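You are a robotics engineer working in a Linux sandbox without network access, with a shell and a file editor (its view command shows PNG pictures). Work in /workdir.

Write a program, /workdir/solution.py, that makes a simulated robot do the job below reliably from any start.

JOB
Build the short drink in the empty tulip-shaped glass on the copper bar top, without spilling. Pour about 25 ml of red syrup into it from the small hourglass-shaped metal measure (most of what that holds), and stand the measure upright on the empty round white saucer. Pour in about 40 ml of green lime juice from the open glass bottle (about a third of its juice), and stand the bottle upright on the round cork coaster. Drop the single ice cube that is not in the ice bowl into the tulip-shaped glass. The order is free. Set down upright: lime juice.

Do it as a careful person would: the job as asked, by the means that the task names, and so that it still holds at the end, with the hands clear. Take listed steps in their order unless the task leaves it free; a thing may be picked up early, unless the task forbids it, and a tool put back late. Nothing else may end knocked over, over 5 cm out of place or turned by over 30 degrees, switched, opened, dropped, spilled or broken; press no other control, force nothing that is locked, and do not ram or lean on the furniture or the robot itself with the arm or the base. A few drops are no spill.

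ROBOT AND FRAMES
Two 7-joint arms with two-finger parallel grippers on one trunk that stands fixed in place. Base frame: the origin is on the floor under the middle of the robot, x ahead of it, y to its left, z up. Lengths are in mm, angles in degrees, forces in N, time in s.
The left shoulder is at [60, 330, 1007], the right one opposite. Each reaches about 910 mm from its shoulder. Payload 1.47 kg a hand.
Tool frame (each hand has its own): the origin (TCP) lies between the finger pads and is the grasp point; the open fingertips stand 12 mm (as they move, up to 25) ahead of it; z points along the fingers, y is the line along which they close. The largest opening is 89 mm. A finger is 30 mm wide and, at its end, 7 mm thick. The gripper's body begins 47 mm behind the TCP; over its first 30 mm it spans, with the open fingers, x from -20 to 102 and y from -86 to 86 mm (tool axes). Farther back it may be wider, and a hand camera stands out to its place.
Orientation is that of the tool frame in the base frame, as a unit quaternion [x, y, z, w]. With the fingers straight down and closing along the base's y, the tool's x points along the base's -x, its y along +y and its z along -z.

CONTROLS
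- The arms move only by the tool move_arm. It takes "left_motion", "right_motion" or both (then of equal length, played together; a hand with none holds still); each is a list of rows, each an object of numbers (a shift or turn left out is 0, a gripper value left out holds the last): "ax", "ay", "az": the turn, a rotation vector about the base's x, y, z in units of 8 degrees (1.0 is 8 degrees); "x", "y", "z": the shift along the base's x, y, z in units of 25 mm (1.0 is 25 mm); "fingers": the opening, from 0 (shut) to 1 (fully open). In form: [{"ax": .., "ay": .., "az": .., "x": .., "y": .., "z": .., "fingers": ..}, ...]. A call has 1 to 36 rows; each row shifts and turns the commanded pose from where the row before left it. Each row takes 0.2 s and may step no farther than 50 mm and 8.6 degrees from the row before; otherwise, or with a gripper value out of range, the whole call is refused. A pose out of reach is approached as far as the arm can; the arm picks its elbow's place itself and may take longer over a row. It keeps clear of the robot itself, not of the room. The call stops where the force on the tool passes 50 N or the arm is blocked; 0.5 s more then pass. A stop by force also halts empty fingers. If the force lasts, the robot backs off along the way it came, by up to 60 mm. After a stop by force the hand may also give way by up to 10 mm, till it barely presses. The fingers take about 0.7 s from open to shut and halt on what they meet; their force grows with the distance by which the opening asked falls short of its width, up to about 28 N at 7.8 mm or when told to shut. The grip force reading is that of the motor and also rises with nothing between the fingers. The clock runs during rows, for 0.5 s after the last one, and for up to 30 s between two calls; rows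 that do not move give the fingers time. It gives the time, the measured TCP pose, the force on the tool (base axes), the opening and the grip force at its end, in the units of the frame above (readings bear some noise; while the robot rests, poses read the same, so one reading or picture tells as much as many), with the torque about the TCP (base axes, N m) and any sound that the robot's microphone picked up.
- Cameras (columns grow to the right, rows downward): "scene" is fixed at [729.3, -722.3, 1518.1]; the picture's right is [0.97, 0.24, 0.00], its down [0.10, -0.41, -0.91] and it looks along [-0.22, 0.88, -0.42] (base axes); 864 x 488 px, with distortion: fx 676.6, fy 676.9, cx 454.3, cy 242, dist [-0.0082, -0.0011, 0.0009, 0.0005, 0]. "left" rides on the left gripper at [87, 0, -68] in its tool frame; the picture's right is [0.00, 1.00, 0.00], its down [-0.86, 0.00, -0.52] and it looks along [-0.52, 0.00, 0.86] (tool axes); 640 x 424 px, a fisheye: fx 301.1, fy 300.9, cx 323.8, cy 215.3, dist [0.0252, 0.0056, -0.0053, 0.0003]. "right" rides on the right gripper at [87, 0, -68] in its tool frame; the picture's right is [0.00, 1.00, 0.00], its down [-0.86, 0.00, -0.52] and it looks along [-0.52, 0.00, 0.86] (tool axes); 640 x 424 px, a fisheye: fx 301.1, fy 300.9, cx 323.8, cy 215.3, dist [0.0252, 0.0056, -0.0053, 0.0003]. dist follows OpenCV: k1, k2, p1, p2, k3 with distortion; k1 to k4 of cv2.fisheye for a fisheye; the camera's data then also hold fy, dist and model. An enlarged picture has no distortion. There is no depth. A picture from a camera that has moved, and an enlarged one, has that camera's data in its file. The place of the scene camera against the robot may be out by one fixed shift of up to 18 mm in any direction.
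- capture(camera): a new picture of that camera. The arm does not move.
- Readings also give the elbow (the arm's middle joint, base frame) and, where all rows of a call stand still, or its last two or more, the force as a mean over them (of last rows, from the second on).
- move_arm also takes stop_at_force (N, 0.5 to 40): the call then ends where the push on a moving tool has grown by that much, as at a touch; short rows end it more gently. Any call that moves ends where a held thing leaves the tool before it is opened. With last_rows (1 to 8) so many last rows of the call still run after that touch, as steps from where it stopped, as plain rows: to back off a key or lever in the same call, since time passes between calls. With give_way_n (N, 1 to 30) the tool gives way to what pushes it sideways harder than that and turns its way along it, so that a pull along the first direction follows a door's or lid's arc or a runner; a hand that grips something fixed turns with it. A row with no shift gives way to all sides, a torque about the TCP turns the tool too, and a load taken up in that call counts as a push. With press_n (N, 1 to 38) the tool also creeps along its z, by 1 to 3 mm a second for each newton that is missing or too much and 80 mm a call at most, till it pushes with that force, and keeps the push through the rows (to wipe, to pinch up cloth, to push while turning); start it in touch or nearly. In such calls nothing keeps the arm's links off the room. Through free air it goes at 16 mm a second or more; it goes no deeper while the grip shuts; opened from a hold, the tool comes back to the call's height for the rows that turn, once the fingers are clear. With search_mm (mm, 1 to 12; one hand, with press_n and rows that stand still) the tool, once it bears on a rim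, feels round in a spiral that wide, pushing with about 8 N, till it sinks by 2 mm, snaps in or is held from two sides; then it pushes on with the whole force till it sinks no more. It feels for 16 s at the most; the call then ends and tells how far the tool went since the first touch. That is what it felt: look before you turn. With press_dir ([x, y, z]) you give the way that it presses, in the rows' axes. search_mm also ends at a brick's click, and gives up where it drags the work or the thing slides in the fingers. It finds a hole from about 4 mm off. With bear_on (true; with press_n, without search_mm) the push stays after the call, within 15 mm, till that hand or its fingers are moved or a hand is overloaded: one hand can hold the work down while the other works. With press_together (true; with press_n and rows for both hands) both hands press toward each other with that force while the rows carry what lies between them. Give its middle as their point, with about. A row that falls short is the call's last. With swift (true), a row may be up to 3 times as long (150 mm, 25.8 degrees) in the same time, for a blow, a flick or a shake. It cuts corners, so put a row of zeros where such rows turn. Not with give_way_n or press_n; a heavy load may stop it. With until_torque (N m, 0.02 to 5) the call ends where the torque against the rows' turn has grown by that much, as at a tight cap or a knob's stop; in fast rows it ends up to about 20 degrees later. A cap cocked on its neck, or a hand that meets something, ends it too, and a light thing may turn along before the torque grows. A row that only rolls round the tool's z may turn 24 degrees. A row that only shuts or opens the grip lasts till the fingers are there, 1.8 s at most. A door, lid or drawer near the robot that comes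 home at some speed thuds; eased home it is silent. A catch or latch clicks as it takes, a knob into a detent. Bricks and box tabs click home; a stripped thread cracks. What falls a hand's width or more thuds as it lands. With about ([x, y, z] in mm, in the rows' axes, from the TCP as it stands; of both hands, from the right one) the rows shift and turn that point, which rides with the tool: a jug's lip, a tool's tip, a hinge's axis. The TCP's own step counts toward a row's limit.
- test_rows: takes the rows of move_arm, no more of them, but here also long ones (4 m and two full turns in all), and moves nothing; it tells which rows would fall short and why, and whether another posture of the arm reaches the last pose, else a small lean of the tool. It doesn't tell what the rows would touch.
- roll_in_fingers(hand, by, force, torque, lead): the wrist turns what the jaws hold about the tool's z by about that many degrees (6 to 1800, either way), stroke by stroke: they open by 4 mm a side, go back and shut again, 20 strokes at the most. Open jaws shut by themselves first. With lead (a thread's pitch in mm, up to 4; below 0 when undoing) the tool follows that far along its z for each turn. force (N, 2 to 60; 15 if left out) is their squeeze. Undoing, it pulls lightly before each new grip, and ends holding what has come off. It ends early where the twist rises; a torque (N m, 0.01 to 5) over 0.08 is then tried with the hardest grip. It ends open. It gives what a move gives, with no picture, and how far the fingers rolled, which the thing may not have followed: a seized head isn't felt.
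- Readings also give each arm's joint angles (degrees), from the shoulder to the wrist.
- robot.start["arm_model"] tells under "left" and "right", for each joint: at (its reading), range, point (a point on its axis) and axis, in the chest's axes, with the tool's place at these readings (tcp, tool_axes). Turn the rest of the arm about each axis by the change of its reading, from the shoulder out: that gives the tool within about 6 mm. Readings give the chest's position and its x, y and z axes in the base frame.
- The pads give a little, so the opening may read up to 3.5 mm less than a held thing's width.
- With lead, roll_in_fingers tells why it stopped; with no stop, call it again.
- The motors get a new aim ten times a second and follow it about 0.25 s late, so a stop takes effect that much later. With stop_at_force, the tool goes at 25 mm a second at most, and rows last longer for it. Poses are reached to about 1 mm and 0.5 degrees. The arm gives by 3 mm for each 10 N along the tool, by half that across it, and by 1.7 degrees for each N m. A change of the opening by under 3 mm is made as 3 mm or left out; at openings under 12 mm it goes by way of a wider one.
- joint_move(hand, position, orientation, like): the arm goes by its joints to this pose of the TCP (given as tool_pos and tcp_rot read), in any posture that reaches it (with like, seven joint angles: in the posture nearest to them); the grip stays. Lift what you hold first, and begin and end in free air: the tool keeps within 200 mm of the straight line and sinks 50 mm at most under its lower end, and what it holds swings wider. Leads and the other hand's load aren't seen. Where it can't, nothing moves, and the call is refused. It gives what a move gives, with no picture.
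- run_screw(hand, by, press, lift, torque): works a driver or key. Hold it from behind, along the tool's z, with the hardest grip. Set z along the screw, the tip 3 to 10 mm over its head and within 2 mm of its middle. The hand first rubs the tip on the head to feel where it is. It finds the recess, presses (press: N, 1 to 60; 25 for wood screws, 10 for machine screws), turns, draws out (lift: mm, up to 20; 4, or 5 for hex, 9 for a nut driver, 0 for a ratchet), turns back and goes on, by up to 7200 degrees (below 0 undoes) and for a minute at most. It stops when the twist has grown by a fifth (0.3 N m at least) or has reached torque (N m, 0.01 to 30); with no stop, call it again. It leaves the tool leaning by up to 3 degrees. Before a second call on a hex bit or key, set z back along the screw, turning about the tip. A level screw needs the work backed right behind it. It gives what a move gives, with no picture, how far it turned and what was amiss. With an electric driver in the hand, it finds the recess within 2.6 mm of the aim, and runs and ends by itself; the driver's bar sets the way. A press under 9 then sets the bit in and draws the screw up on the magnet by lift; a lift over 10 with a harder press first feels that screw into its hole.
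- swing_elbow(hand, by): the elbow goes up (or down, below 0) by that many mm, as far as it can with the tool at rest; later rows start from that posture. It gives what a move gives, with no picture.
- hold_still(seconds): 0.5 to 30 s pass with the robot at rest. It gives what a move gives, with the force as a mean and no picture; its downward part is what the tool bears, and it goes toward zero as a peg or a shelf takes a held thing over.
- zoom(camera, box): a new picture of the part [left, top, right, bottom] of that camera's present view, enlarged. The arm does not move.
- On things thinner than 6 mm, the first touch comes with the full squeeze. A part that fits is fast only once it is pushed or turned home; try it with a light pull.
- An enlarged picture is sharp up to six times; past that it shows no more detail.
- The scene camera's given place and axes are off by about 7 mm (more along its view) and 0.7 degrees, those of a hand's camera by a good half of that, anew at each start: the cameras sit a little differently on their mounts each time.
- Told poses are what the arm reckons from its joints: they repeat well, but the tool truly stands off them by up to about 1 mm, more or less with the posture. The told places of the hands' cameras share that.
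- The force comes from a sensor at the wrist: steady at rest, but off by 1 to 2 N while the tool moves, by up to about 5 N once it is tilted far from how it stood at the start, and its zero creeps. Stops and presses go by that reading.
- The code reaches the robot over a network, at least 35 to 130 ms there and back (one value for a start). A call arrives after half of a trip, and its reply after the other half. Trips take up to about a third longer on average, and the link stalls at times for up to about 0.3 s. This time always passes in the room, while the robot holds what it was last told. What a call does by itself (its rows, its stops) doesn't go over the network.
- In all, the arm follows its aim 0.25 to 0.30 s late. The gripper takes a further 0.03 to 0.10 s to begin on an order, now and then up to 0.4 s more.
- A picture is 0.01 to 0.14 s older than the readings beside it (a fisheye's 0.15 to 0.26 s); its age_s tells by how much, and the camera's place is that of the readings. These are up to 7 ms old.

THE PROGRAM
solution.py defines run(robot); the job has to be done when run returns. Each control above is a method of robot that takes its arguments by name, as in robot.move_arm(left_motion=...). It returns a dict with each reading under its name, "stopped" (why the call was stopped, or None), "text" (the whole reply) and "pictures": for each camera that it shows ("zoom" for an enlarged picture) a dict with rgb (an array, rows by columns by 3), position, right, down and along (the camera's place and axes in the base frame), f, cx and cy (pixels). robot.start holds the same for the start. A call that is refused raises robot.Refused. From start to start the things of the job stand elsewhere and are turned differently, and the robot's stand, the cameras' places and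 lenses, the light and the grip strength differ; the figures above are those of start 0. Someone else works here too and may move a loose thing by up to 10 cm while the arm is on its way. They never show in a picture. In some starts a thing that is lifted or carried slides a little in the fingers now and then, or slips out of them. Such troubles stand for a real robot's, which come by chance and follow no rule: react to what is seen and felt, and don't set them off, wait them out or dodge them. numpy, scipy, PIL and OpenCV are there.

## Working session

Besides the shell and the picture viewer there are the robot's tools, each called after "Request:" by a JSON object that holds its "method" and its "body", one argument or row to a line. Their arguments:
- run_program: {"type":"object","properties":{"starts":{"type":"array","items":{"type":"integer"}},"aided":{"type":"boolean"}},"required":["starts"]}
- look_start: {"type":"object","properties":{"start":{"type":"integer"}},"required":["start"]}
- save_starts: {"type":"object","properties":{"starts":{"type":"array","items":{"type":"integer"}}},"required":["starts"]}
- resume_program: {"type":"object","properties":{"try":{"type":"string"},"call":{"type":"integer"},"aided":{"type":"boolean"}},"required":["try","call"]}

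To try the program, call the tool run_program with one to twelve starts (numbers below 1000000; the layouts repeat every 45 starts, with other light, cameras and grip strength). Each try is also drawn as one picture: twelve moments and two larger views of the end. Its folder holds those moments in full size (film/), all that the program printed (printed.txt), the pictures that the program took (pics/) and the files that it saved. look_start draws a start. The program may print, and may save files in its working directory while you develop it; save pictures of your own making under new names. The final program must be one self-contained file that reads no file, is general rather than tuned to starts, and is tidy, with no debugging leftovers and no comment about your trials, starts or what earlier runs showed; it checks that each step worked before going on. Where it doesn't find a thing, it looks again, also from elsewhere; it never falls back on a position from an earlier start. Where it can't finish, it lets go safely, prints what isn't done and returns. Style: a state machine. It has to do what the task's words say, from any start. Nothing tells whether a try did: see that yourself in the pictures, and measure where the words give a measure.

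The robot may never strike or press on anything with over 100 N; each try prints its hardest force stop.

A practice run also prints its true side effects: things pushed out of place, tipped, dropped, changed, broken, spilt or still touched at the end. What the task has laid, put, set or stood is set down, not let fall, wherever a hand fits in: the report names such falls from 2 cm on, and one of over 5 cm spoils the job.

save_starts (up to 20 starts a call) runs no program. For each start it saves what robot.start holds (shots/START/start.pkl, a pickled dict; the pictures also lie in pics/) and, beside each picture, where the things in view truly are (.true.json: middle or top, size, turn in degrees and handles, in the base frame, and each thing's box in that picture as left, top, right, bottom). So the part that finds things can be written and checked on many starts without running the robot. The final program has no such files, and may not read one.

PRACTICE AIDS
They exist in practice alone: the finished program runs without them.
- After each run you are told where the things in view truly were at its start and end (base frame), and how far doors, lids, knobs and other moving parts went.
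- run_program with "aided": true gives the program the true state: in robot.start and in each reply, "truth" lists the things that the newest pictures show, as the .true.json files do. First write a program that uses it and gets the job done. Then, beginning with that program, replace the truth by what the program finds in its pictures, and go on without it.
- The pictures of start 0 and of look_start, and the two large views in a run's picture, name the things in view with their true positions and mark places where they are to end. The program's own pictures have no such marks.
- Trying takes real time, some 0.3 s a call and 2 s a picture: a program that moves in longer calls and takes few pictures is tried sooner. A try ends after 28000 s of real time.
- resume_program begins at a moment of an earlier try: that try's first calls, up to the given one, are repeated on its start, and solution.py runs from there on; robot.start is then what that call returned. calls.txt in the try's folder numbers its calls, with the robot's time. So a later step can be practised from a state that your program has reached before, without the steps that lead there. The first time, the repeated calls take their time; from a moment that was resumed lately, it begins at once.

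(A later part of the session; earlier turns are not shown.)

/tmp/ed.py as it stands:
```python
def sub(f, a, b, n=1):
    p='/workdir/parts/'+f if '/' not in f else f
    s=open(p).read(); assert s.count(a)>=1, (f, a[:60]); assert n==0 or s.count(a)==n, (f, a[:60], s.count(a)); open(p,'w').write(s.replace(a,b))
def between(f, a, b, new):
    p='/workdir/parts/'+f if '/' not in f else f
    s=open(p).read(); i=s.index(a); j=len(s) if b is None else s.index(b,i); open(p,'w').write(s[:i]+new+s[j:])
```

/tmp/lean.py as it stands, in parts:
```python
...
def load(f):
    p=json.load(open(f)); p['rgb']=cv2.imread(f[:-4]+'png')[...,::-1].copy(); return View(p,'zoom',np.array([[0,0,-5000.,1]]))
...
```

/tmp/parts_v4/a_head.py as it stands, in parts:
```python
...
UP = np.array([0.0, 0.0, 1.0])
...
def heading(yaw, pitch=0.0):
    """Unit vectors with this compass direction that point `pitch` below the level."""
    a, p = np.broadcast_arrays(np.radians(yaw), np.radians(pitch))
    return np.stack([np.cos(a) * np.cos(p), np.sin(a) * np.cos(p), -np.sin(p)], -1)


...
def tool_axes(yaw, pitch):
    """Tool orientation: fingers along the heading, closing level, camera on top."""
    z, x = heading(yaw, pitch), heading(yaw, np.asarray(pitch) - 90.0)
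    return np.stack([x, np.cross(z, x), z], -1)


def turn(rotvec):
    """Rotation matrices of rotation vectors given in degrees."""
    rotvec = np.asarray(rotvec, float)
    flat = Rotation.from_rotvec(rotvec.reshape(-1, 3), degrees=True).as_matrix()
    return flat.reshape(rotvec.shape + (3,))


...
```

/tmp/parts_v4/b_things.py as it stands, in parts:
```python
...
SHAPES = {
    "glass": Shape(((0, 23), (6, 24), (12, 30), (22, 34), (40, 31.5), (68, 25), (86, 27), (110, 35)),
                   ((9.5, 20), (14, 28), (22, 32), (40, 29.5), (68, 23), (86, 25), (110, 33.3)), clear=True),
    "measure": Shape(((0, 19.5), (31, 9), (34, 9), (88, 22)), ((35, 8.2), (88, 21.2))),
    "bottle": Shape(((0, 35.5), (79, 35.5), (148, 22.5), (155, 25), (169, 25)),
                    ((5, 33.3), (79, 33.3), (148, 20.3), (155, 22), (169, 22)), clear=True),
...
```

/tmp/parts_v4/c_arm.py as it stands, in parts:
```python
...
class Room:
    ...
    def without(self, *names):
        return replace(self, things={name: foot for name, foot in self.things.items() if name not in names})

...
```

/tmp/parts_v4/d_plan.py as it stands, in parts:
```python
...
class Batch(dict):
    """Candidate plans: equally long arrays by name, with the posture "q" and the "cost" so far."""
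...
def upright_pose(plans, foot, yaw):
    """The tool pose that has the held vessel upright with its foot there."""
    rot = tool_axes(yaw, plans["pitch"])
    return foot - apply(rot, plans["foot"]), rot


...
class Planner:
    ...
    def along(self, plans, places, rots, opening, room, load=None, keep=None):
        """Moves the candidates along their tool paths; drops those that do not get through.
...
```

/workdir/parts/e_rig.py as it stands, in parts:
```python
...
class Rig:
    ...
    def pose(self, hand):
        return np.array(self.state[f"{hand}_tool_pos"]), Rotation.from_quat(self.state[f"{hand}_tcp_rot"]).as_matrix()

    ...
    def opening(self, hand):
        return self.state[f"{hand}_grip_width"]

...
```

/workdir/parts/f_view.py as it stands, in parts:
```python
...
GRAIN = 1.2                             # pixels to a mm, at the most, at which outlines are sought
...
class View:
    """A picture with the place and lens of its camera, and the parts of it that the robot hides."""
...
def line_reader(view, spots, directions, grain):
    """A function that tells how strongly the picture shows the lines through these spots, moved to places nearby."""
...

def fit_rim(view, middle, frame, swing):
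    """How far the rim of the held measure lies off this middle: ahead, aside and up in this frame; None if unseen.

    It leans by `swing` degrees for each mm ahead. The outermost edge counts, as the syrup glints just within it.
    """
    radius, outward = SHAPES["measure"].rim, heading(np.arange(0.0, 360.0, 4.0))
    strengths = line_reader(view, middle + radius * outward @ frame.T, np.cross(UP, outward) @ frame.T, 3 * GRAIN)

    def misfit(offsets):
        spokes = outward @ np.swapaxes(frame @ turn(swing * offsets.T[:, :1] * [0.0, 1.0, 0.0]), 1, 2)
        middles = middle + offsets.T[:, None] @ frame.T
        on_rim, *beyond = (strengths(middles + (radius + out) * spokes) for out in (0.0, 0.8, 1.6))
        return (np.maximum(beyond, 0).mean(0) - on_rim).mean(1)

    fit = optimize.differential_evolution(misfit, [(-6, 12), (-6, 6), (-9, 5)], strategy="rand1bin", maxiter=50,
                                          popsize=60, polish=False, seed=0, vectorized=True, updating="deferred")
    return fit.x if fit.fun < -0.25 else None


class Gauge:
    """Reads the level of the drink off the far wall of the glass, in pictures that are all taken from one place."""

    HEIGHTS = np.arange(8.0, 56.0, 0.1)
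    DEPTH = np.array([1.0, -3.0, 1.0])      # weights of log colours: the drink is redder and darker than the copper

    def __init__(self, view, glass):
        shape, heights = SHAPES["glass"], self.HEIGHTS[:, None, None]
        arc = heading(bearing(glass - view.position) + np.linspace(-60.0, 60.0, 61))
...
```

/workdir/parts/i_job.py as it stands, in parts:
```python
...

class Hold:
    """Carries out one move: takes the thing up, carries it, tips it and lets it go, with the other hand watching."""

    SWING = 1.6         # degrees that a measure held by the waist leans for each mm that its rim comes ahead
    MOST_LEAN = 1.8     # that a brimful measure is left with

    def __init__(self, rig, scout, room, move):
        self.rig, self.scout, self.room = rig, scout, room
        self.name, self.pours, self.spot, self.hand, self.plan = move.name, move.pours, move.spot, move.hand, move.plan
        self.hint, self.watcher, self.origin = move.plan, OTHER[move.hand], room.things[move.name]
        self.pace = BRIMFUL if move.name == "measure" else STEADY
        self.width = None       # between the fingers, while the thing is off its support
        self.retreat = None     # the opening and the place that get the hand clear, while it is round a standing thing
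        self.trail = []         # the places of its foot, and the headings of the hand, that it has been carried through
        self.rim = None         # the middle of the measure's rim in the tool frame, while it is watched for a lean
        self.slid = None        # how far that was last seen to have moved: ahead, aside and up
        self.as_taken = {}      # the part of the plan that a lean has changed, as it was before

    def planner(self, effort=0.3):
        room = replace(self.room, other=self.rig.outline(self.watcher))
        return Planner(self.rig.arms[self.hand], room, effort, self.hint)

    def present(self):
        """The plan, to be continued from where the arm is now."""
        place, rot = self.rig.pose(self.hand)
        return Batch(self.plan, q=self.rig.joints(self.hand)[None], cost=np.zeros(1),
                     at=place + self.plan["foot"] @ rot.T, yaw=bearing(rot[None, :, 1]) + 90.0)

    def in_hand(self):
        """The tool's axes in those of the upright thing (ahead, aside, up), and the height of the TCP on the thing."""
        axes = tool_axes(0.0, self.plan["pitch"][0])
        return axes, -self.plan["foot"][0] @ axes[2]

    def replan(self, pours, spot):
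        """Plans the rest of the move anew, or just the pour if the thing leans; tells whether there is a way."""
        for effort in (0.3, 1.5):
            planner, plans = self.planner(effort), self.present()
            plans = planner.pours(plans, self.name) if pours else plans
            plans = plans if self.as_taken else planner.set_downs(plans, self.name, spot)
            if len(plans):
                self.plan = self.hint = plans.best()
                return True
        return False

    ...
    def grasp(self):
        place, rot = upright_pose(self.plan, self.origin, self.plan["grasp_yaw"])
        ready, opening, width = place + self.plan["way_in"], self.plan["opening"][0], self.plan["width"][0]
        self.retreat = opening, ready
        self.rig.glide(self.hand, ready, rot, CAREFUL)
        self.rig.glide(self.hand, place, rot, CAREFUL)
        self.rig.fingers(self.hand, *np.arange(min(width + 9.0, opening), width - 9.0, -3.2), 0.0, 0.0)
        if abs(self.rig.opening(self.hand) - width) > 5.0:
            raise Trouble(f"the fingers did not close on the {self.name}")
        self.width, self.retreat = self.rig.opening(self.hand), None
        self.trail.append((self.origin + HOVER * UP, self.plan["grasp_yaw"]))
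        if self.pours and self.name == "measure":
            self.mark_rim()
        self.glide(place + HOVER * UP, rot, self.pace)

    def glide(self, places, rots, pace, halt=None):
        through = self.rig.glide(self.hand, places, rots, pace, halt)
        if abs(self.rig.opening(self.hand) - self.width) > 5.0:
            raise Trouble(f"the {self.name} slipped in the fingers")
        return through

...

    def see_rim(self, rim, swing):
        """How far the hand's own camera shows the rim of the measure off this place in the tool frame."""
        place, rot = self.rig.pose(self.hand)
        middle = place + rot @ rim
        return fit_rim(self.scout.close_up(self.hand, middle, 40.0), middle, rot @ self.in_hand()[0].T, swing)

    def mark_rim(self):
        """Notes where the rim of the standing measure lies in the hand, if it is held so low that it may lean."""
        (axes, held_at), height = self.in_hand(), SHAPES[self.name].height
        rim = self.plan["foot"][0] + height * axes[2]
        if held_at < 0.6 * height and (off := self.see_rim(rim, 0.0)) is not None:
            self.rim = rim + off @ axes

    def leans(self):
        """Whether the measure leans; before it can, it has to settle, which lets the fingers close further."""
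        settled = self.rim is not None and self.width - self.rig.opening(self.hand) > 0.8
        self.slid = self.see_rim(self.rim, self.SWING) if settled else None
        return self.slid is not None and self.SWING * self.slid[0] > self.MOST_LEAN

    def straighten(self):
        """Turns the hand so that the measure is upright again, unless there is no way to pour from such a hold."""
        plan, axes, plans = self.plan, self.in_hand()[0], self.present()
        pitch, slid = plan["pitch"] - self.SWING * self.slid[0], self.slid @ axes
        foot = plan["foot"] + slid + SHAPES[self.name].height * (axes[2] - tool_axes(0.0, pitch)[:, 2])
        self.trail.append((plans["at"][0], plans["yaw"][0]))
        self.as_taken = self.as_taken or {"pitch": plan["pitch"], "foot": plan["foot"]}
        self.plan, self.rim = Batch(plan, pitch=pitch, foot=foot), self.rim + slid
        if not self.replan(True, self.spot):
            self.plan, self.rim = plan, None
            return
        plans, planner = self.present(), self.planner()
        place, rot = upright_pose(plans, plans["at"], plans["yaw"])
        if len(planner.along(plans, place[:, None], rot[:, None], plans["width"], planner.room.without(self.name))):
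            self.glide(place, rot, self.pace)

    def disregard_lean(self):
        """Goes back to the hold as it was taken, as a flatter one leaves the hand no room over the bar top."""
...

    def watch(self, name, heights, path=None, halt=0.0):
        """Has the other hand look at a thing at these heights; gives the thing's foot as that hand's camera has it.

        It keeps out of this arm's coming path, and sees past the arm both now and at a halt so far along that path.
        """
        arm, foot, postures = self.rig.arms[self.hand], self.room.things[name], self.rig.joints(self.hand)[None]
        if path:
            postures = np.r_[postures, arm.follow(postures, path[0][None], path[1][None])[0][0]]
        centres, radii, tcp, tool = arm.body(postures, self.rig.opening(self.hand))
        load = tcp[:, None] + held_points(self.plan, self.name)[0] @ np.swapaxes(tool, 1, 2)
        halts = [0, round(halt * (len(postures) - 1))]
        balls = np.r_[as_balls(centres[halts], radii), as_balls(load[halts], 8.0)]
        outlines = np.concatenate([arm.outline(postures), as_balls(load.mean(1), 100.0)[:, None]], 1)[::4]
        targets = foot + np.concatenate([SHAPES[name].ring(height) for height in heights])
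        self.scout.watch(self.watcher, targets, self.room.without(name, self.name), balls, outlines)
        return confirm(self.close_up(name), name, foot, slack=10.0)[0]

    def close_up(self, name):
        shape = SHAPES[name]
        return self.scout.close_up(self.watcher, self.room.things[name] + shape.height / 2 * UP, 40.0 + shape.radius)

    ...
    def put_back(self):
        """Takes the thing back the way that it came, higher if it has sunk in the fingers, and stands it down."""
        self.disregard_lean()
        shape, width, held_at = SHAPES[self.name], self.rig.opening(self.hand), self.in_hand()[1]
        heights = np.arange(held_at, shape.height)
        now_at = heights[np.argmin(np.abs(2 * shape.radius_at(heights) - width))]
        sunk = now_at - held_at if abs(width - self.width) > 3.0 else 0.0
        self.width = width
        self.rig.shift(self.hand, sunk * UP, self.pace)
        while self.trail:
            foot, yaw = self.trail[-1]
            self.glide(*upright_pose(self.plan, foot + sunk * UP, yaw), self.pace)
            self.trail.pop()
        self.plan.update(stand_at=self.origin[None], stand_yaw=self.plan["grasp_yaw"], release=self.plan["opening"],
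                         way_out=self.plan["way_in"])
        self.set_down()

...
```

```bash
cd /workdir && export OMP_NUM_THREADS=1 OPENBLAS_NUM_THREADS=1 && cat > /tmp/e8.py <<'E'
exec(open('/tmp/ed.py').read())
between('f_view.py','def fit_rim(','class Gauge:','''def fit_rim(view, middle, frame, play, swing):
    """How far the rim of the held measure lies off this middle: ahead, aside and up in this frame; None if unseen.

    It lies within `play` of that height, and leans by `swing` degrees for each mm ahead.
    The outermost edge counts, as the syrup glints just within it.
    """
    radius, outward = SHAPES["measure"].rim, heading(np.arange(0.0, 360.0, 4.0))
    strengths = line_reader(view, middle + radius * outward @ frame.T, np.cross(UP, outward) @ frame.T, 3 * GRAIN)

    def misfit(offsets):
        spokes = outward @ np.swapaxes(frame @ turn(swing * offsets.T[:, :1] * [0.0, 1.0, 0.0]), 1, 2)
        middles = middle + offsets.T[:, None] @ frame.T
        on_rim, *beyond = (strengths(middles + (radius + out) * spokes) for out in (0.0, 0.8, 1.6))
        return (np.maximum(beyond, 0).mean(0) - on_rim).mean(1)

    fit = optimize.differential_evolution(misfit, [(-6, 12), (-6, 6), (-play, play)], strategy="rand1bin", maxiter=50,
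                                          popsize=60, polish=False, seed=0, vectorized=True, updating="deferred")
    return fit.x if fit.fun < -0.2 else None


''')
between('i_job.py','class Hold:','    def __init__(self, rig, scout, room, move):','''class Seat:
    """How the measure sits in a hand that holds it by the waist, as that hand's own camera shows its rim."""

    SINK = 1.25     # mm that it has settled for each mm that the fingers have closed further
    SWING = 1.1     # degrees that it leans, at the least, for each mm that its rim has come ahead

    def __init__(self, scout, hand, plan):
        self.scout, self.hand, self.width = scout, hand, scout.rig.opening(hand)
        self.grip = self.taken = {"pitch": plan["pitch"], "foot": plan["foot"]}
        self.axes, self.rim = tool_axes(0.0, plan["pitch"][0]), SHAPES["measure"].height * UP
        self.first = self.see_rim(self.rim, 5.0, 0.0)

    def see_rim(self, near, play, swing):
        """How far the rim lies off a place that is given from the foot of the measure as it was taken."""
        place, rot = self.scout.rig.pose(self.hand)
        middle = place + rot @ (self.taken["foot"][0] + near @ self.axes)
        return fit_rim(self.scout.close_up(self.hand, middle, 40.0), middle, rot @ self.axes.T, play, swing)

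    def leans_anew(self):
        """Whether the measure has come to lean beyond the grip last noted; it cannot before it has settled."""
        sunk = self.SINK * (self.width - self.scout.rig.opening(self.hand))
        if self.first is None or sunk < 1.0:
            return False
        slid = self.see_rim(self.rim + self.first - sunk * UP, 0.2, self.SWING)
        if slid is None or (pitch := self.taken["pitch"] - self.SWING * slid[0]) > self.grip["pitch"] - 1.2:
            return False
        rim = self.taken["foot"] + (self.rim + slid - sunk * UP) @ self.axes
        self.grip = {"pitch": pitch, "foot": rim - self.rim @ tool_axes(0.0, pitch)}
        return True


class Hold:
    """Carries out one move: takes the thing up, carries it, tips it and lets it go, with the other hand watching."""

''')
between('i_job.py','        self.rim = None         # the middle','    def planner(','''        self.seat = None        # of the measure, while it is full and may come to lean

''')
between('i_job.py','    def in_hand(self):','    def replan(','''    def held_at(self):
        """The height of the TCP on the thing."""
        return -self.plan["foot"][0] @ tool_axes(0.0, self.plan["pitch"][0])[2]

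''')
sub('i_job.py','''        for effort in (0.3, 1.5):
            planner, plans = self.planner(effort), self.present()
''','''        leans = self.seat and self.seat.grip is not self.seat.taken
        for effort in (0.3, 1.5):
            planner, plans = self.planner(effort), self.present()
''')
sub('i_job.py','plans if self.as_taken else','plans if leans else')
sub('i_job.py','''        if self.pours and self.name == "measure":
            self.mark_rim()
''','''        if self.pours and self.name == "measure" and self.held_at() < 0.6 * SHAPES[self.name].height:
            self.seat = Seat(self.scout, self.hand, self.plan)
''')
between('i_job.py','    def see_rim(self, rim, swing):','    def watch(self, name','''    def leans(self):
        return self.seat is not None and self.seat.leans_anew()

    def straighten(self):
        """Turns the hand to bring the measure back toward upright, unless there is no way to pour from such a hold."""
        plan, now = self.plan, self.present()
        self.trail.append((now["at"][0], now["yaw"][0]))
        self.plan = Batch(plan, **self.seat.grip)
        if not self.replan(True, self.spot):
            self.plan = plan
            return
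        now, planner = self.present(), self.planner()
        place, rot = upright_pose(now, now["at"], now["yaw"])
        if len(planner.along(now, place[:, None], rot[:, None], now["width"], planner.room.without(self.name))):
            self.glide(place, rot, self.pace)

    def disregard_lean(self):
        """Goes back to the grip as it was taken, since a flatter one leaves the hand no room over the bar top."""
        if self.seat:
            self.plan.update(self.seat.taken)
            self.seat = None

''')
sub('i_job.py','''        shape, width, held_at = SHAPES[self.name], self.rig.opening(self.hand), self.in_hand()[1]
''','''        shape, width, held_at = SHAPES[self.name], self.rig.opening(self.hand), self.held_at()
''')
E
python3 /tmp/e8.py && awk 'length>120' parts/*.py; python3 dev/build.py;  python3 /tmp/unused.py; cat > /tmp/pk10.py <<'E'
exec(open('/workdir/dev/env.py').read())
SETS=[(r,[(a,View(c,'zoom',np.zeros((0,4))),*rest) for a,c,*rest in L]) for r,L in pickle.load(open('/tmp/sets2.pkl','rb'))]
_de=optimize.differential_evolution; F=[0,0]
def de(*a,**k):
    r=_de(*a,**k); F[0]=-r.fun; F[1]=r.nit; return r
optimize.differential_evolution=de
for run,L in SETS:
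    out=''
    for k,(a,v,mid,fr,w,t) in enumerate(L):
        if k==0: ref=fit_rim(v,mid,fr,5.,0.); w0=w; out+=f' {ref}'; continue
        sunk=1.25*(w0-w)
        if sunk<1: continue
        x=fit_rim(v,mid+fr@(ref-sunk*UP),fr,0.2,1.1); out+=f' {t}:{1.1*x[0]:.1f}({F[0]:.2f})' if x is not None else f' {t}:None({F[0]:.2f})'
    print(run,out)
E
python3 /tmp/pk10.py
```

```text
2074 lines
never loaded: ['_', '__init__', '__len__', 'bring', 'deliver', 'drop', 'give_up', 'plane']
lines {'standing'}
clutter {'plane'}
undefined: set()
084_start119  [ 0.3  0.5 -0.4]
084_start168  [ 0.7 -0.9 -1.6] 3:1.3(0.49) 3:1.9(0.49) 3:1.6(0.49) 3:1.8(0.56) 3:2.4(0.53)
084_start171  [-1.2 -2.  -0.6] 1:0.5(0.48) 5:3.7(0.44) 5:3.3(0.39) 5:3.8(0.39)
084_start185  [-1.1 -0.9 -1. ]
084_start195  [-0.5 -1.5 -1. ]
084_start196  [ 1.4  0.6 -1.8]
085_start168  [ 0.7 -1.3 -1.6] 3:None(0.10) 3:None(0.15) 5:5.9(0.28) 5:6.6(0.40) 5:6.2(0.33) 5:6.4(0.33) 5:6.7(0.37) 5:6.7(0.42)
081  [ 3.9 -1.8 -3.5] 3:2.0(0.51) 2:1.3(0.51) 2:1.7(0.52) 6:3.7(0.47) 6:4.5(0.49) 8:5.9(0.46)
082  [ 3.9 -1.8 -3.5] 2:1.4(0.47) 1:0.6(0.49) 4:2.9(0.47) 4:3.0(0.46) 4:3.0(0.48) 9:6.3(0.46) 9:6.2(0.45) 9:6.2(0.45)
083  [ 3.9 -1.8 -3.5] 3:1.9(0.47) 6:3.8(0.48) 6:4.0(0.51) 6:4.0(0.48) 6:4.0(0.45) 8:5.6(0.47) 8:5.6(0.47)
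```

```bash
cd /workdir && cp solution.py dev/solution_v5_cautious_unvalidated.py && cp -r parts /tmp/parts_v5_cautious && cp dev/solution_clean_v4.py solution.py && wc solution.py && md5sum solution.py dev/solution_clean_v4.py && ls runs | tail -30 && df -h /workdir | tail -1
```

```text
  1974  12217 103465 solution.py
dd5155cfea4eea9aa316ce259b7a0e6e  solution.py
dd5155cfea4eea9aa316ce259b7a0e6e  dev/solution_clean_v4.py
073_start191
074_start192
074_start193
074_start194
074_start195
074_start196
074_start197
074_start198
074_start199
074_start200
074_start201
075_start195
076_start195
077_start195
078_start195
079_start195
080_start195
081_start195
082_start195
083_start195
084_start119
084_start168
084_start171
084_start185
084_start195
084_start196
085_start119
085_start168
085_start171
085_start195
/dev/vda        252G   15G   67G  19% /
```

```bash
cd /workdir && sed -n 1,420p solution.py
```

```text
"""Builds a short drink: syrup from the measure, lime juice from the bottle, one ice cube.

The hand cameras survey the bar top, a sampling planner picks the arm, the grasp and the way
for each step, and the free hand watches the level in the glass while the other one pours.
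Lengths are in mm, volumes in ml, angles in degrees (joint angles in radians).
"""
import heapq
import itertools
from contextlib import suppress
from dataclasses import dataclass, replace
from enum import Enum, auto
from functools import cached_property

import cv2
import numpy as np
from scipy import ndimage, optimize
from scipy.spatial import cKDTree
from scipy.spatial.distance import cdist
from scipy.spatial.transform import Rotation

HANDS = ("left", "right")
OTHER = dict(zip(HANDS, HANDS[::-1]))
TABLE = 940.0                       # height of the bar top
TABLE_FRONT = 310.0                 # nothing of the bar lies nearer to the robot
TALLEST = 265.0                     # nothing on the bar top is taller
STAND_HEIGHT = 6.0                  # of the coaster, and of the well of the saucer
UP = np.array([0.0, 0.0, 1.0])
MAX_OPENING = 89.0


class Trouble(Exception):
    """A step did not work out."""


class NoWay(Trouble):
    """No free way was found for an arm."""


# ---------------------------------------------------------------- geometry

def unit(v):
    return v / np.linalg.norm(v, axis=-1, keepdims=True)


def heading(yaw, pitch=0.0):
    """Unit vectors with this compass direction that point `pitch` below the level."""
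    a, p = np.broadcast_arrays(np.radians(yaw), np.radians(pitch))
    return np.stack([np.cos(a) * np.cos(p), np.sin(a) * np.cos(p), -np.sin(p)], -1)


def bearing(v):
    return np.degrees(np.arctan2(v[..., 1], v[..., 0]))


def wrap(angle):
    return (angle + 180.0) % 360.0 - 180.0


def tool_axes(yaw, pitch):
    """Tool orientation: fingers along the heading, closing level, camera on top."""
    z, x = heading(yaw, pitch), heading(yaw, np.asarray(pitch) - 90.0)
    return np.stack([x, np.cross(z, x), z], -1)


def turn(rotvec):
    """Rotation matrices of rotation vectors given in degrees."""
    rotvec = np.asarray(rotvec, float)
    flat = Rotation.from_rotvec(rotvec.reshape(-1, 3), degrees=True).as_matrix()
    return flat.reshape(rotvec.shape + (3,))


def turn_between(start, end):
    """Rotation vectors (degrees, base axes) that take one orientation to the other."""
    m = end @ np.swapaxes(start, -1, -2)
    return Rotation.from_matrix(m.reshape(-1, 3, 3)).as_rotvec(degrees=True).reshape(m.shape[:-1])


def apply(matrix, v):
    return (matrix @ v[..., None])[..., 0]


def as_balls(centres, radii):
    """A list of balls (x, y, z, radius)."""
    return np.concatenate([centres, np.broadcast_to(radii, centres.shape[:-1])[..., None]], -1).reshape(-1, 4)


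def on_table(xy, height=0.0):
    xy = np.asarray(xy, float)
    return np.concatenate([xy, (np.zeros(xy.shape[:-1]) + TABLE + height)[..., None]], -1)


# ---------------------------------------------------------------- the things of the job

@dataclass(frozen=True)
class Shape:
    """A thing that is round about its upright axis; profiles are (height, radius) pairs."""
    outside: tuple
    inside: tuple = ()
    clear: bool = False     # of clear glass, so that its foot is lost among other edges while it stands

    @property
    def height(self):
        return self.outside[-1][0]

    @property
    def radius(self):
        return max(r for _, r in self.outside)

    @property
    def rim(self):
        return self.outside[-1][1]

    def radius_at(self, z):
        return np.interp(z, *np.transpose(self.outside))

    def bore_at(self, z):
        return np.interp(z, *np.transpose(self.inside))

    def _slices(self):
        edges = np.linspace(self.inside[0][0], self.height, 401)
        z = (edges[1:] + edges[:-1]) / 2
        return edges, z, self.bore_at(z), edges[1] - edges[0]

    def volume_at(self, level):
        edges, _, r, dz = self._slices()
        return np.interp(level, edges, np.r_[0, np.cumsum(np.pi * r * r * dz)]) / 1000

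    def holds(self, tilt):
        """What stays inside at this tilt."""
        _, z, r, dz = self._slices()
        slope = np.tan(np.radians(np.clip(tilt, 0.01, 89.99)))
        dry = np.clip((self.inside[-1][1] - (self.height - z) / slope) / r, -1, 1)
        return float(np.sum(r * r * (np.arccos(dry) - dry * np.sqrt(1 - dry * dry))) * dz / 1000)

    def tilt_for(self, volume):
        """The tilt at which this much stays inside."""
        tilts = np.arange(90.0, -0.1, -0.25)
        return float(np.interp(volume, [self.holds(t) for t in tilts], tilts))

    def skin(self, spacing, around):
        """Points on the outside, from the middle of the foot, with the axis as z."""
        z = np.linspace(0, self.height, int(np.ceil(self.height / spacing)) + 1)[:, None, None]
        rings = self.radius_at(z) * heading(np.arange(around) * 360.0 / around) + z * UP
        return np.r_[np.zeros((1, 3)), rings.reshape(-1, 3)]

    def ring(self, z):
        """Points round the outside at this height."""
        return self.radius_at(z) * heading(np.arange(0, 360, 45.0)) + z * UP

    def lines(self, eye, standing):
        """Points and directions of the lines that it shows to an eye: its rim, its foot and its two sides."""
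        points, directions = [], []
        for z, radius in [self.outside[-1]] + ([] if self.clear and standing else [self.outside[0]]):
            angles = np.linspace(0, 360, int(2.5 * radius), endpoint=False)
            points.append(radius * heading(angles) + z * UP)
            directions.append(heading(angles + 90.0))
        z = np.arange(2.0, self.height - 1.0, 3.0)
        radius, slope = self.radius_at(z), self.radius_at(z + 0.5) - self.radius_at(z - 0.5)
        cosine = (radius + slope * (eye[2] - z)) / np.hypot(*eye[:2])
        z, radius, slope, cosine = (values[np.abs(cosine) < 0.9, None] for values in (z, radius, slope, cosine))
        for side in (-1, 1):
            out = heading(bearing(eye) + side * np.degrees(np.arccos(cosine[:, 0])))
            points.append(radius * out + z * UP)
            directions.append(slope * out + UP)
        return np.concatenate(points), np.concatenate(directions)

    @cached_property
    def _distances(self):
        out, z = np.meshgrid(np.arange(200.0), np.arange(300.0), indexing="ij")
        free = (z > self.height) | (out > self.radius_at(z))
        cavity = (z > self.inside[0][0]) & (out < self.bore_at(z) - 0.5) if self.inside else False
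        return [ndimage.distance_transform_edt(mask).astype(np.float32) for mask in (free, free | cavity)]

    def distance(self, foot, points, hollow=False):
        """How far points are from this thing, as a solid or as a vessel, with its foot at that place."""
        out = np.hypot(points[..., 0] - foot[0], points[..., 1] - foot[1])
        return self._distances[hollow][np.minimum(out + 0.5, 199).astype(np.int32),
                                       np.clip(points[..., 2] - foot[2] + 0.5, 0, 299).astype(np.int32)]


class Cube(Shape):
    """A cube, which counts as round where only the room that it takes matters."""

    def lines(self, eye, standing):
        half, steps = self.height / 2, np.linspace(-0.8, 0.8, 12)[:, None]
        points, directions = [], []
        for a, b in itertools.combinations(np.r_[np.eye(3), -np.eye(3)], 2):
            if a @ b == 0 and max((eye - half * UP) @ a, (eye - half * UP) @ b) > half:
                points.append(half * (UP + a + b + steps * np.cross(a, b)))
                directions.append(np.tile(np.cross(a, b), (len(steps), 1)))
        return np.concatenate(points), np.concatenate(directions)


SHAPES = {
    "glass": Shape(((0, 23), (6, 24), (12, 30), (22, 34), (40, 31.5), (68, 25), (86, 27), (110, 35)),
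                   ((9.5, 20), (14, 28), (22, 32), (40, 29.5), (68, 23), (86, 25), (110, 33.3)), clear=True),
    "measure": Shape(((0, 19.5), (31, 9), (34, 9), (88, 22)), ((35, 8.2), (88, 21.2))),
    "bottle": Shape(((0, 35.5), (79, 35.5), (148, 22.5), (155, 25), (169, 25)),
                    ((5, 33.3), (79, 33.3), (148, 20.3), (155, 22), (169, 22)), clear=True),
    "cube": Cube(((0, 17), (25, 17))),
    "coaster": Shape(((0, 50), (6, 50))),
    "saucer": Shape(((0, 35), (20, 75)), ((6, 31), (20, 72))),
}


@dataclass(frozen=True)
class Grip:
    """A way to hold a thing. Pairs are ranges that the planner draws from."""
    lowest: tuple       # height on the thing of the lower edge of the pads
    pitch: tuple        # how far the fingers point below the level
    ahead: tuple        # how far the thing's axis lies ahead of the TCP
    opening: tuple      # of the fingers on their way in
    width: float        # of the thing between the pads
    cost: tuple         # of choosing it, at the least and at the most pitch
    suits: bool = True  # whether the thing's task can be done in this hold, or it can only be moved


@dataclass(frozen=True)
class Pour:
    """What is poured from a vessel, and how."""
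    amount: float
    slack: float        # by which it may fall short
    most_tilt: float
    pause_tilt: float   # at which it is held while the drink is gauged
    sides: dict         # ways that it may be tipped, from the heading of the fingers, with their costs
    lip_path: tuple     # (tilt, how far the lip is then short of the middle of the glass) pairs


@dataclass(frozen=True)
class Task:
    """Where a thing is to go, and how it can be held."""
    stand: str
    stand_heights: tuple    # range for the height of its foot, over that of the stand, when it is let go
    stand_slack: float      # how far from the middle of the stand it may be put
    sag: float              # room kept under it, in case it sinks in the fingers
    grips: tuple


POURS = {
    "measure": Pour(25.0, 6.0, 62.0, 0.0, {0.0: 0.0, -20.0: 0.7, 20.0: 0.7, -50.0: 5.0, 50.0: 5.0},
                    ((0, 0), (25, -3), (40, 0), (62, 8))),
    "bottle": Pour(40.0, 3.5, 94.0, 79.0, {-90.0: 0.0, 90.0: 0.0}, ((0, 10), (90, 10))),
}
TASKS = {
    "cube": Task("glass", (88.0, 112.0), 0.0, 0.0, (
        Grip((8, 8), (45, 90), (10, 14), (46, 64), 26.0, (0, 0)),)),
    "measure": Task("saucer", (6.0, 6.0), 4.0, 0.0, (
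        Grip((18.5, 18.5), (17, 28), (5, 12), (40, 66), 27.0, (0, 2)),          # by the waist
        Grip((18.5, 18.5), (28, 40), (5, 12), (40, 66), 27.0, (2, 6)),          # steeper, where it may come to lean
        Grip((64, 66), (8, 70), (7, 13), (58, 72), 43.0, (12, 12)),             # by the rim
        Grip((66, 66), (60, 90), (6, 12), (58, 72), 43.0, (13, 13), False))),
    "bottle": Task("coaster", (6.0, 6.0), 8.0, 30.0, (
        Grip((38, 48), (9, 25), (4, 9), (89, 89), 71.0, (0, 0)),                # by the body
        Grip((132, 132), (0, 90), (4, 11), (66, 80), 50.0, (1, 1), False))),    # by the neck
}


# ---------------------------------------------------------------- the arms and the room they need

def fingertip(opening):
    """How far the fingertips stand ahead of the TCP."""
    return np.interp(opening, [22, 44, 71, 89], [25, 24, 19, 12])


def hand_balls(opening):
    """Centres (tool frame) and radii of balls that cover the hand at these openings."""
    half, tip = np.asarray(opening, float) / 2, fingertip(opening)
    out, back = np.interp(opening, [0, 44, 89], [46, 64, 78]), np.interp(opening, [0, 44, 89], [-44, -51, -70])
    balls = [(94, 0, -83, 20), (60, 0, -106, 12), (0, 0, -160, 44), (-42, 0, -94, 17), (-42, 0, -108, 17)]
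    for side in (-1, 1):
        balls += [(x, side * (half + y), tip - z, r) for x in (-9, 9) for y, z, r in ((5, 5, 6), (7, 21, 8))]
        balls += [(0, side * (half + 13), tip - 45, 14), (0, side * (half + 12 + out) / 2, (tip - 45 + back) / 2, 13),
                  (0, side * out, back, 11), (0, side * 22, -90, 31), (0, side * 14, -125, 36)]
        balls += [(x, side * y, z, 15) for x in (-10, 10) for y, z in ((13, -61), (39, -56))]
    centres = np.stack([np.stack(np.broadcast_arrays(x, y, z, half)[:3], -1) for x, y, z, _ in balls], -2)
    return centres.astype(float), np.array([ball[3] for ball in balls], float)


class Arm:
    """Kinematics of one arm, for many postures at once."""

    TURN_LENGTH = 200.0     # mm of error that a radian of error counts for
    LEAST_FREEDOM = 12.0    # nearer to a singular posture, there is no telling where the elbow goes
    # Balls that cover the links of the right arm: joint, place from it in the zero posture, radius.
    LINKS = np.array([
        (1, 0, 62, 10, 70), (1, 0, 66, 100, 66), (1, 0, 0, 150, 54), (1, 0, 0, 205, 54),
        (2, 8, 4, -42, 55), (2, 52, 24, 0, 55),
        (3, 0, -30, 0, 54), (3, 0, -73, 0, 55), (3, -40, -72, 45, 55), (3, -76, -70, 84, 56), (3, -78, -8, 90, 56),
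        (3, -78, 0, 142, 53), (3, -78, 0, 190, 52),
        (4, 0, -10, -112, 52), (4, 0, -46, -72, 48), (4, 0, -50, -30, 47), (4, 0, -48, 6, 48),
        (5, 0, 14, 0, 48), (5, -40, 10, 2, 48), (5, -76, 0, 4, 48), (5, -76, 0, 50, 45)])
    UPPER, OUTER = slice(0, 4), slice(12, 26)       # the balls of the upper arm, and from the wrist to the hand

    def __init__(self, model, chest, rng):
        self.rng = rng
        self.low, self.high = np.radians(model["range"]).T
        self.high[5] = min(self.high[5], np.radians(155.0))     # short of folding the hand onto the forearm
        points, axes, tcp, tool = (np.array(model[key]) for key in ("point", "axis", "tcp", "tool_axes"))
        self._take_as_zero(points + chest, unit(axes), tcp + chest, Rotation.from_matrix(tool.T).as_matrix())
        self._take_as_zero(*self.forward(-np.radians(model["at"])))
        self.shoulder = self.points[0]
        self.link_places = self.LINKS[:, 1:4] * [1.0, -np.sign(self.shoulder[1]), 1.0]      # mirrored for the left arm
        self.seeds, keys = map(np.concatenate, zip(*(self._draw_seeds(10000) for _ in range(15))))
        self.seed_index = cKDTree(keys)

    def _draw_seeds(self, count):
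        """Postures over the bar top to start a search from, and the keys of their poses."""
        seeds = self.rng.uniform(self.low + 0.2, self.high - 0.2, (count, 7))
        points, _, _, tool = self.forward(seeds)
        usable = (points[:, 3, 2] > self.shoulder[2] - 20) & (points[:, 6, 2] > TABLE) & (points[:, 6, 0] > 50)
        return seeds[usable], self._pose_key(points[usable, 6], tool[usable])

    def _take_as_zero(self, points, axes, tcp, tool):
        self.points, self.axes, self.tcp, self.tool = points, axes, tcp, tool
        self.cross = np.cross(np.eye(3), axes[:, None])

    @staticmethod
    def _pose_key(flange, tool):
        return np.c_[flange - 97.0 * tool[:, :, 2], 150.0 * tool[:, :, 2], 60.0 * tool[:, :, 0]]

    def frames(self, q):
        """The point on each joint, and the orientation of the link behind it."""
        angle = q[..., None, None]
        rots = np.eye(3) + np.sin(angle) * self.cross + (1 - np.cos(angle)) * (self.cross @ self.cross)
        points = np.empty(q.shape + (3,))
        points[..., 0, :] = self.points[0]
        for i in range(1, 7):
            points[..., i, :] = points[..., i - 1, :] + rots[..., i - 1, :, :] @ (self.points[i] - self.points[i - 1])
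            rots[..., i, :, :] = rots[..., i - 1, :, :] @ rots[..., i, :, :]
        return points, rots

    def _tool_pose(self, points, rots):
        return points[..., 6, :] + rots[..., 6, :, :] @ (self.tcp - self.points[6]), rots[..., 6, :, :] @ self.tool

    def forward(self, q):
        """Joint points, joint axes, tool place and tool orientation."""
        points, rots = self.frames(q)
        return (points, apply(rots, self.axes), *self._tool_pose(points, rots))

    def jacobian(self, q):
        """How the tool shifts and turns with each joint, and the tool pose."""
        points, axes, tcp, tool = self.forward(q)
        return np.concatenate([np.cross(axes, tcp[..., None, :] - points), self.TURN_LENGTH * axes], -1), tcp, tool

    def step(self, q, place, rot, damping):
        """The least joint step toward a tool pose, and the error before it."""
        jac, tcp, tool = self.jacobian(q)
        twist = np.cross(np.swapaxes(tool, -1, -2), np.swapaxes(rot, -1, -2)).sum(-2) / 2
        sine = np.linalg.norm(twist, axis=-1, keepdims=True)
        angle = np.arctan2(sine, ((tool * rot).sum((-1, -2))[..., None] - 1) / 2)
        error = np.concatenate([place - tcp, self.TURN_LENGTH * twist * angle / np.maximum(sine, 1e-9)], -1)
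        gram = np.swapaxes(jac, -1, -2) @ jac + damping ** 2 * np.eye(6)
        return (jac @ np.linalg.solve(gram, error[..., None]))[..., 0], np.linalg.norm(error, axis=-1)

    def swung(self, q, by):
        """The postures with the elbow swung a little, by so many degrees of joint travel, the tool at rest."""
        return q + np.radians(by) * np.linalg.svd(self.jacobian(q)[0])[0][..., 6]

    def freedom(self, q):
        """How far the tool gets in its hardest direction for a radian of joint travel."""
        jac = self.jacobian(q)[0]
        return np.sqrt(np.maximum(np.linalg.eigvalsh(np.swapaxes(jac, -1, -2) @ jac)[..., 0], 1e-6))

    @staticmethod
    def cramp(q):
        """A cost for postures that joint moves are loath to take: far folded, the upper arm plumb or far askew."""
        lean, fold = np.degrees(q[..., 1]), np.degrees(q[..., 3])
        askew = np.hypot(lean * np.sin(q[..., 0]), np.minimum(lean * np.cos(q[..., 0]), 0))
        return np.maximum([fold - 150.0, 10.0 - np.abs(lean), askew - 38.0], 0).sum(0) / 4.0

    def solve(self, place, rot, q=None):
        """Postures for tool poses, near q or else drawn by chance, and which of them are good."""
        if q is None:
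            near = self.seed_index.query(self._pose_key(place - 150.0 * rot[:, :, 2], rot), k=12)[1]
            q = self.seeds[near[np.arange(len(near)), self.rng.integers(0, 12, len(near))]]
        for damping in [40.0] * 4 + [12.0] * 4 + [3.0] * 5:
            dq, error = self.step(q, place, rot, damping)
            dq *= np.minimum(1, 0.6 / np.maximum(np.abs(dq).max(-1, keepdims=True), 1e-9))
            q = np.clip(q + dq, self.low + 0.15, self.high - 0.15)
        return q, error < 0.5

    def follow(self, q, places, rots):
        """The postures along tool paths, and the strain of each: 1 at a limit or a singular spot."""
        postures, strain = [], np.zeros(len(q))
        for i in range(places.shape[1]):
            before, errors = q, []
            for damping in (6.0, 3.0, 2.0):
                dq, error = self.step(q, places[:, i], rots[:, i], damping)
                q = q + np.clip(dq, -0.6, 0.6)
                errors.append(error)
            haste = np.abs(q - before).max(-1) * self.TURN_LENGTH / (errors[0] + 3.0)
            play = np.minimum(q - self.low, self.high - q).min(-1)
            singular = self.LEAST_FREEDOM / self.freedom(q)
            strain = np.max([strain, haste / 6.0, errors[-1] / 3.0, np.exp((0.1 - play) / 0.15), singular], 0)
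            postures.append(q)
        return np.stack(postures, 1), strain

    def body(self, q, opening):
        """Centres of the balls that cover the links and the hand, their radii, and the tool pose."""
        points, rots = self.frames(q)
        tcp, tool = self._tool_pose(points, rots)
        joint = self.LINKS[:, 0]
        links = points[..., joint, :] + apply(rots[..., joint, :, :], self.link_places)
        hand, radii = hand_balls(opening)
        centres = np.concatenate([links, tcp[..., None, :] + hand @ np.swapaxes(tool, -1, -2)], -2)
        return centres, np.r_[self.LINKS[:, 4], radii], tcp, tool

    def outline(self, q):
        """Fewer, larger balls (x, y, z, radius) that cover the arm in these postures."""
        centres, radii, tcp, tool = self.body(q, MAX_OPENING)
        count = len(self.LINKS) + 3
        centres = np.concatenate([centres[..., :count, :], (tcp - 45 * tool[..., 2])[..., None, :]], -2)
        sizes = np.broadcast_to(np.r_[radii[:count], 85.0], centres.shape[:-1])
        return np.concatenate([centres, sizes[..., None]], -1)


@dataclass(frozen=True)
class Room:
    """What stands in the way of an arm."""
    field: np.ndarray           # distances to the clutter, on a grid
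```

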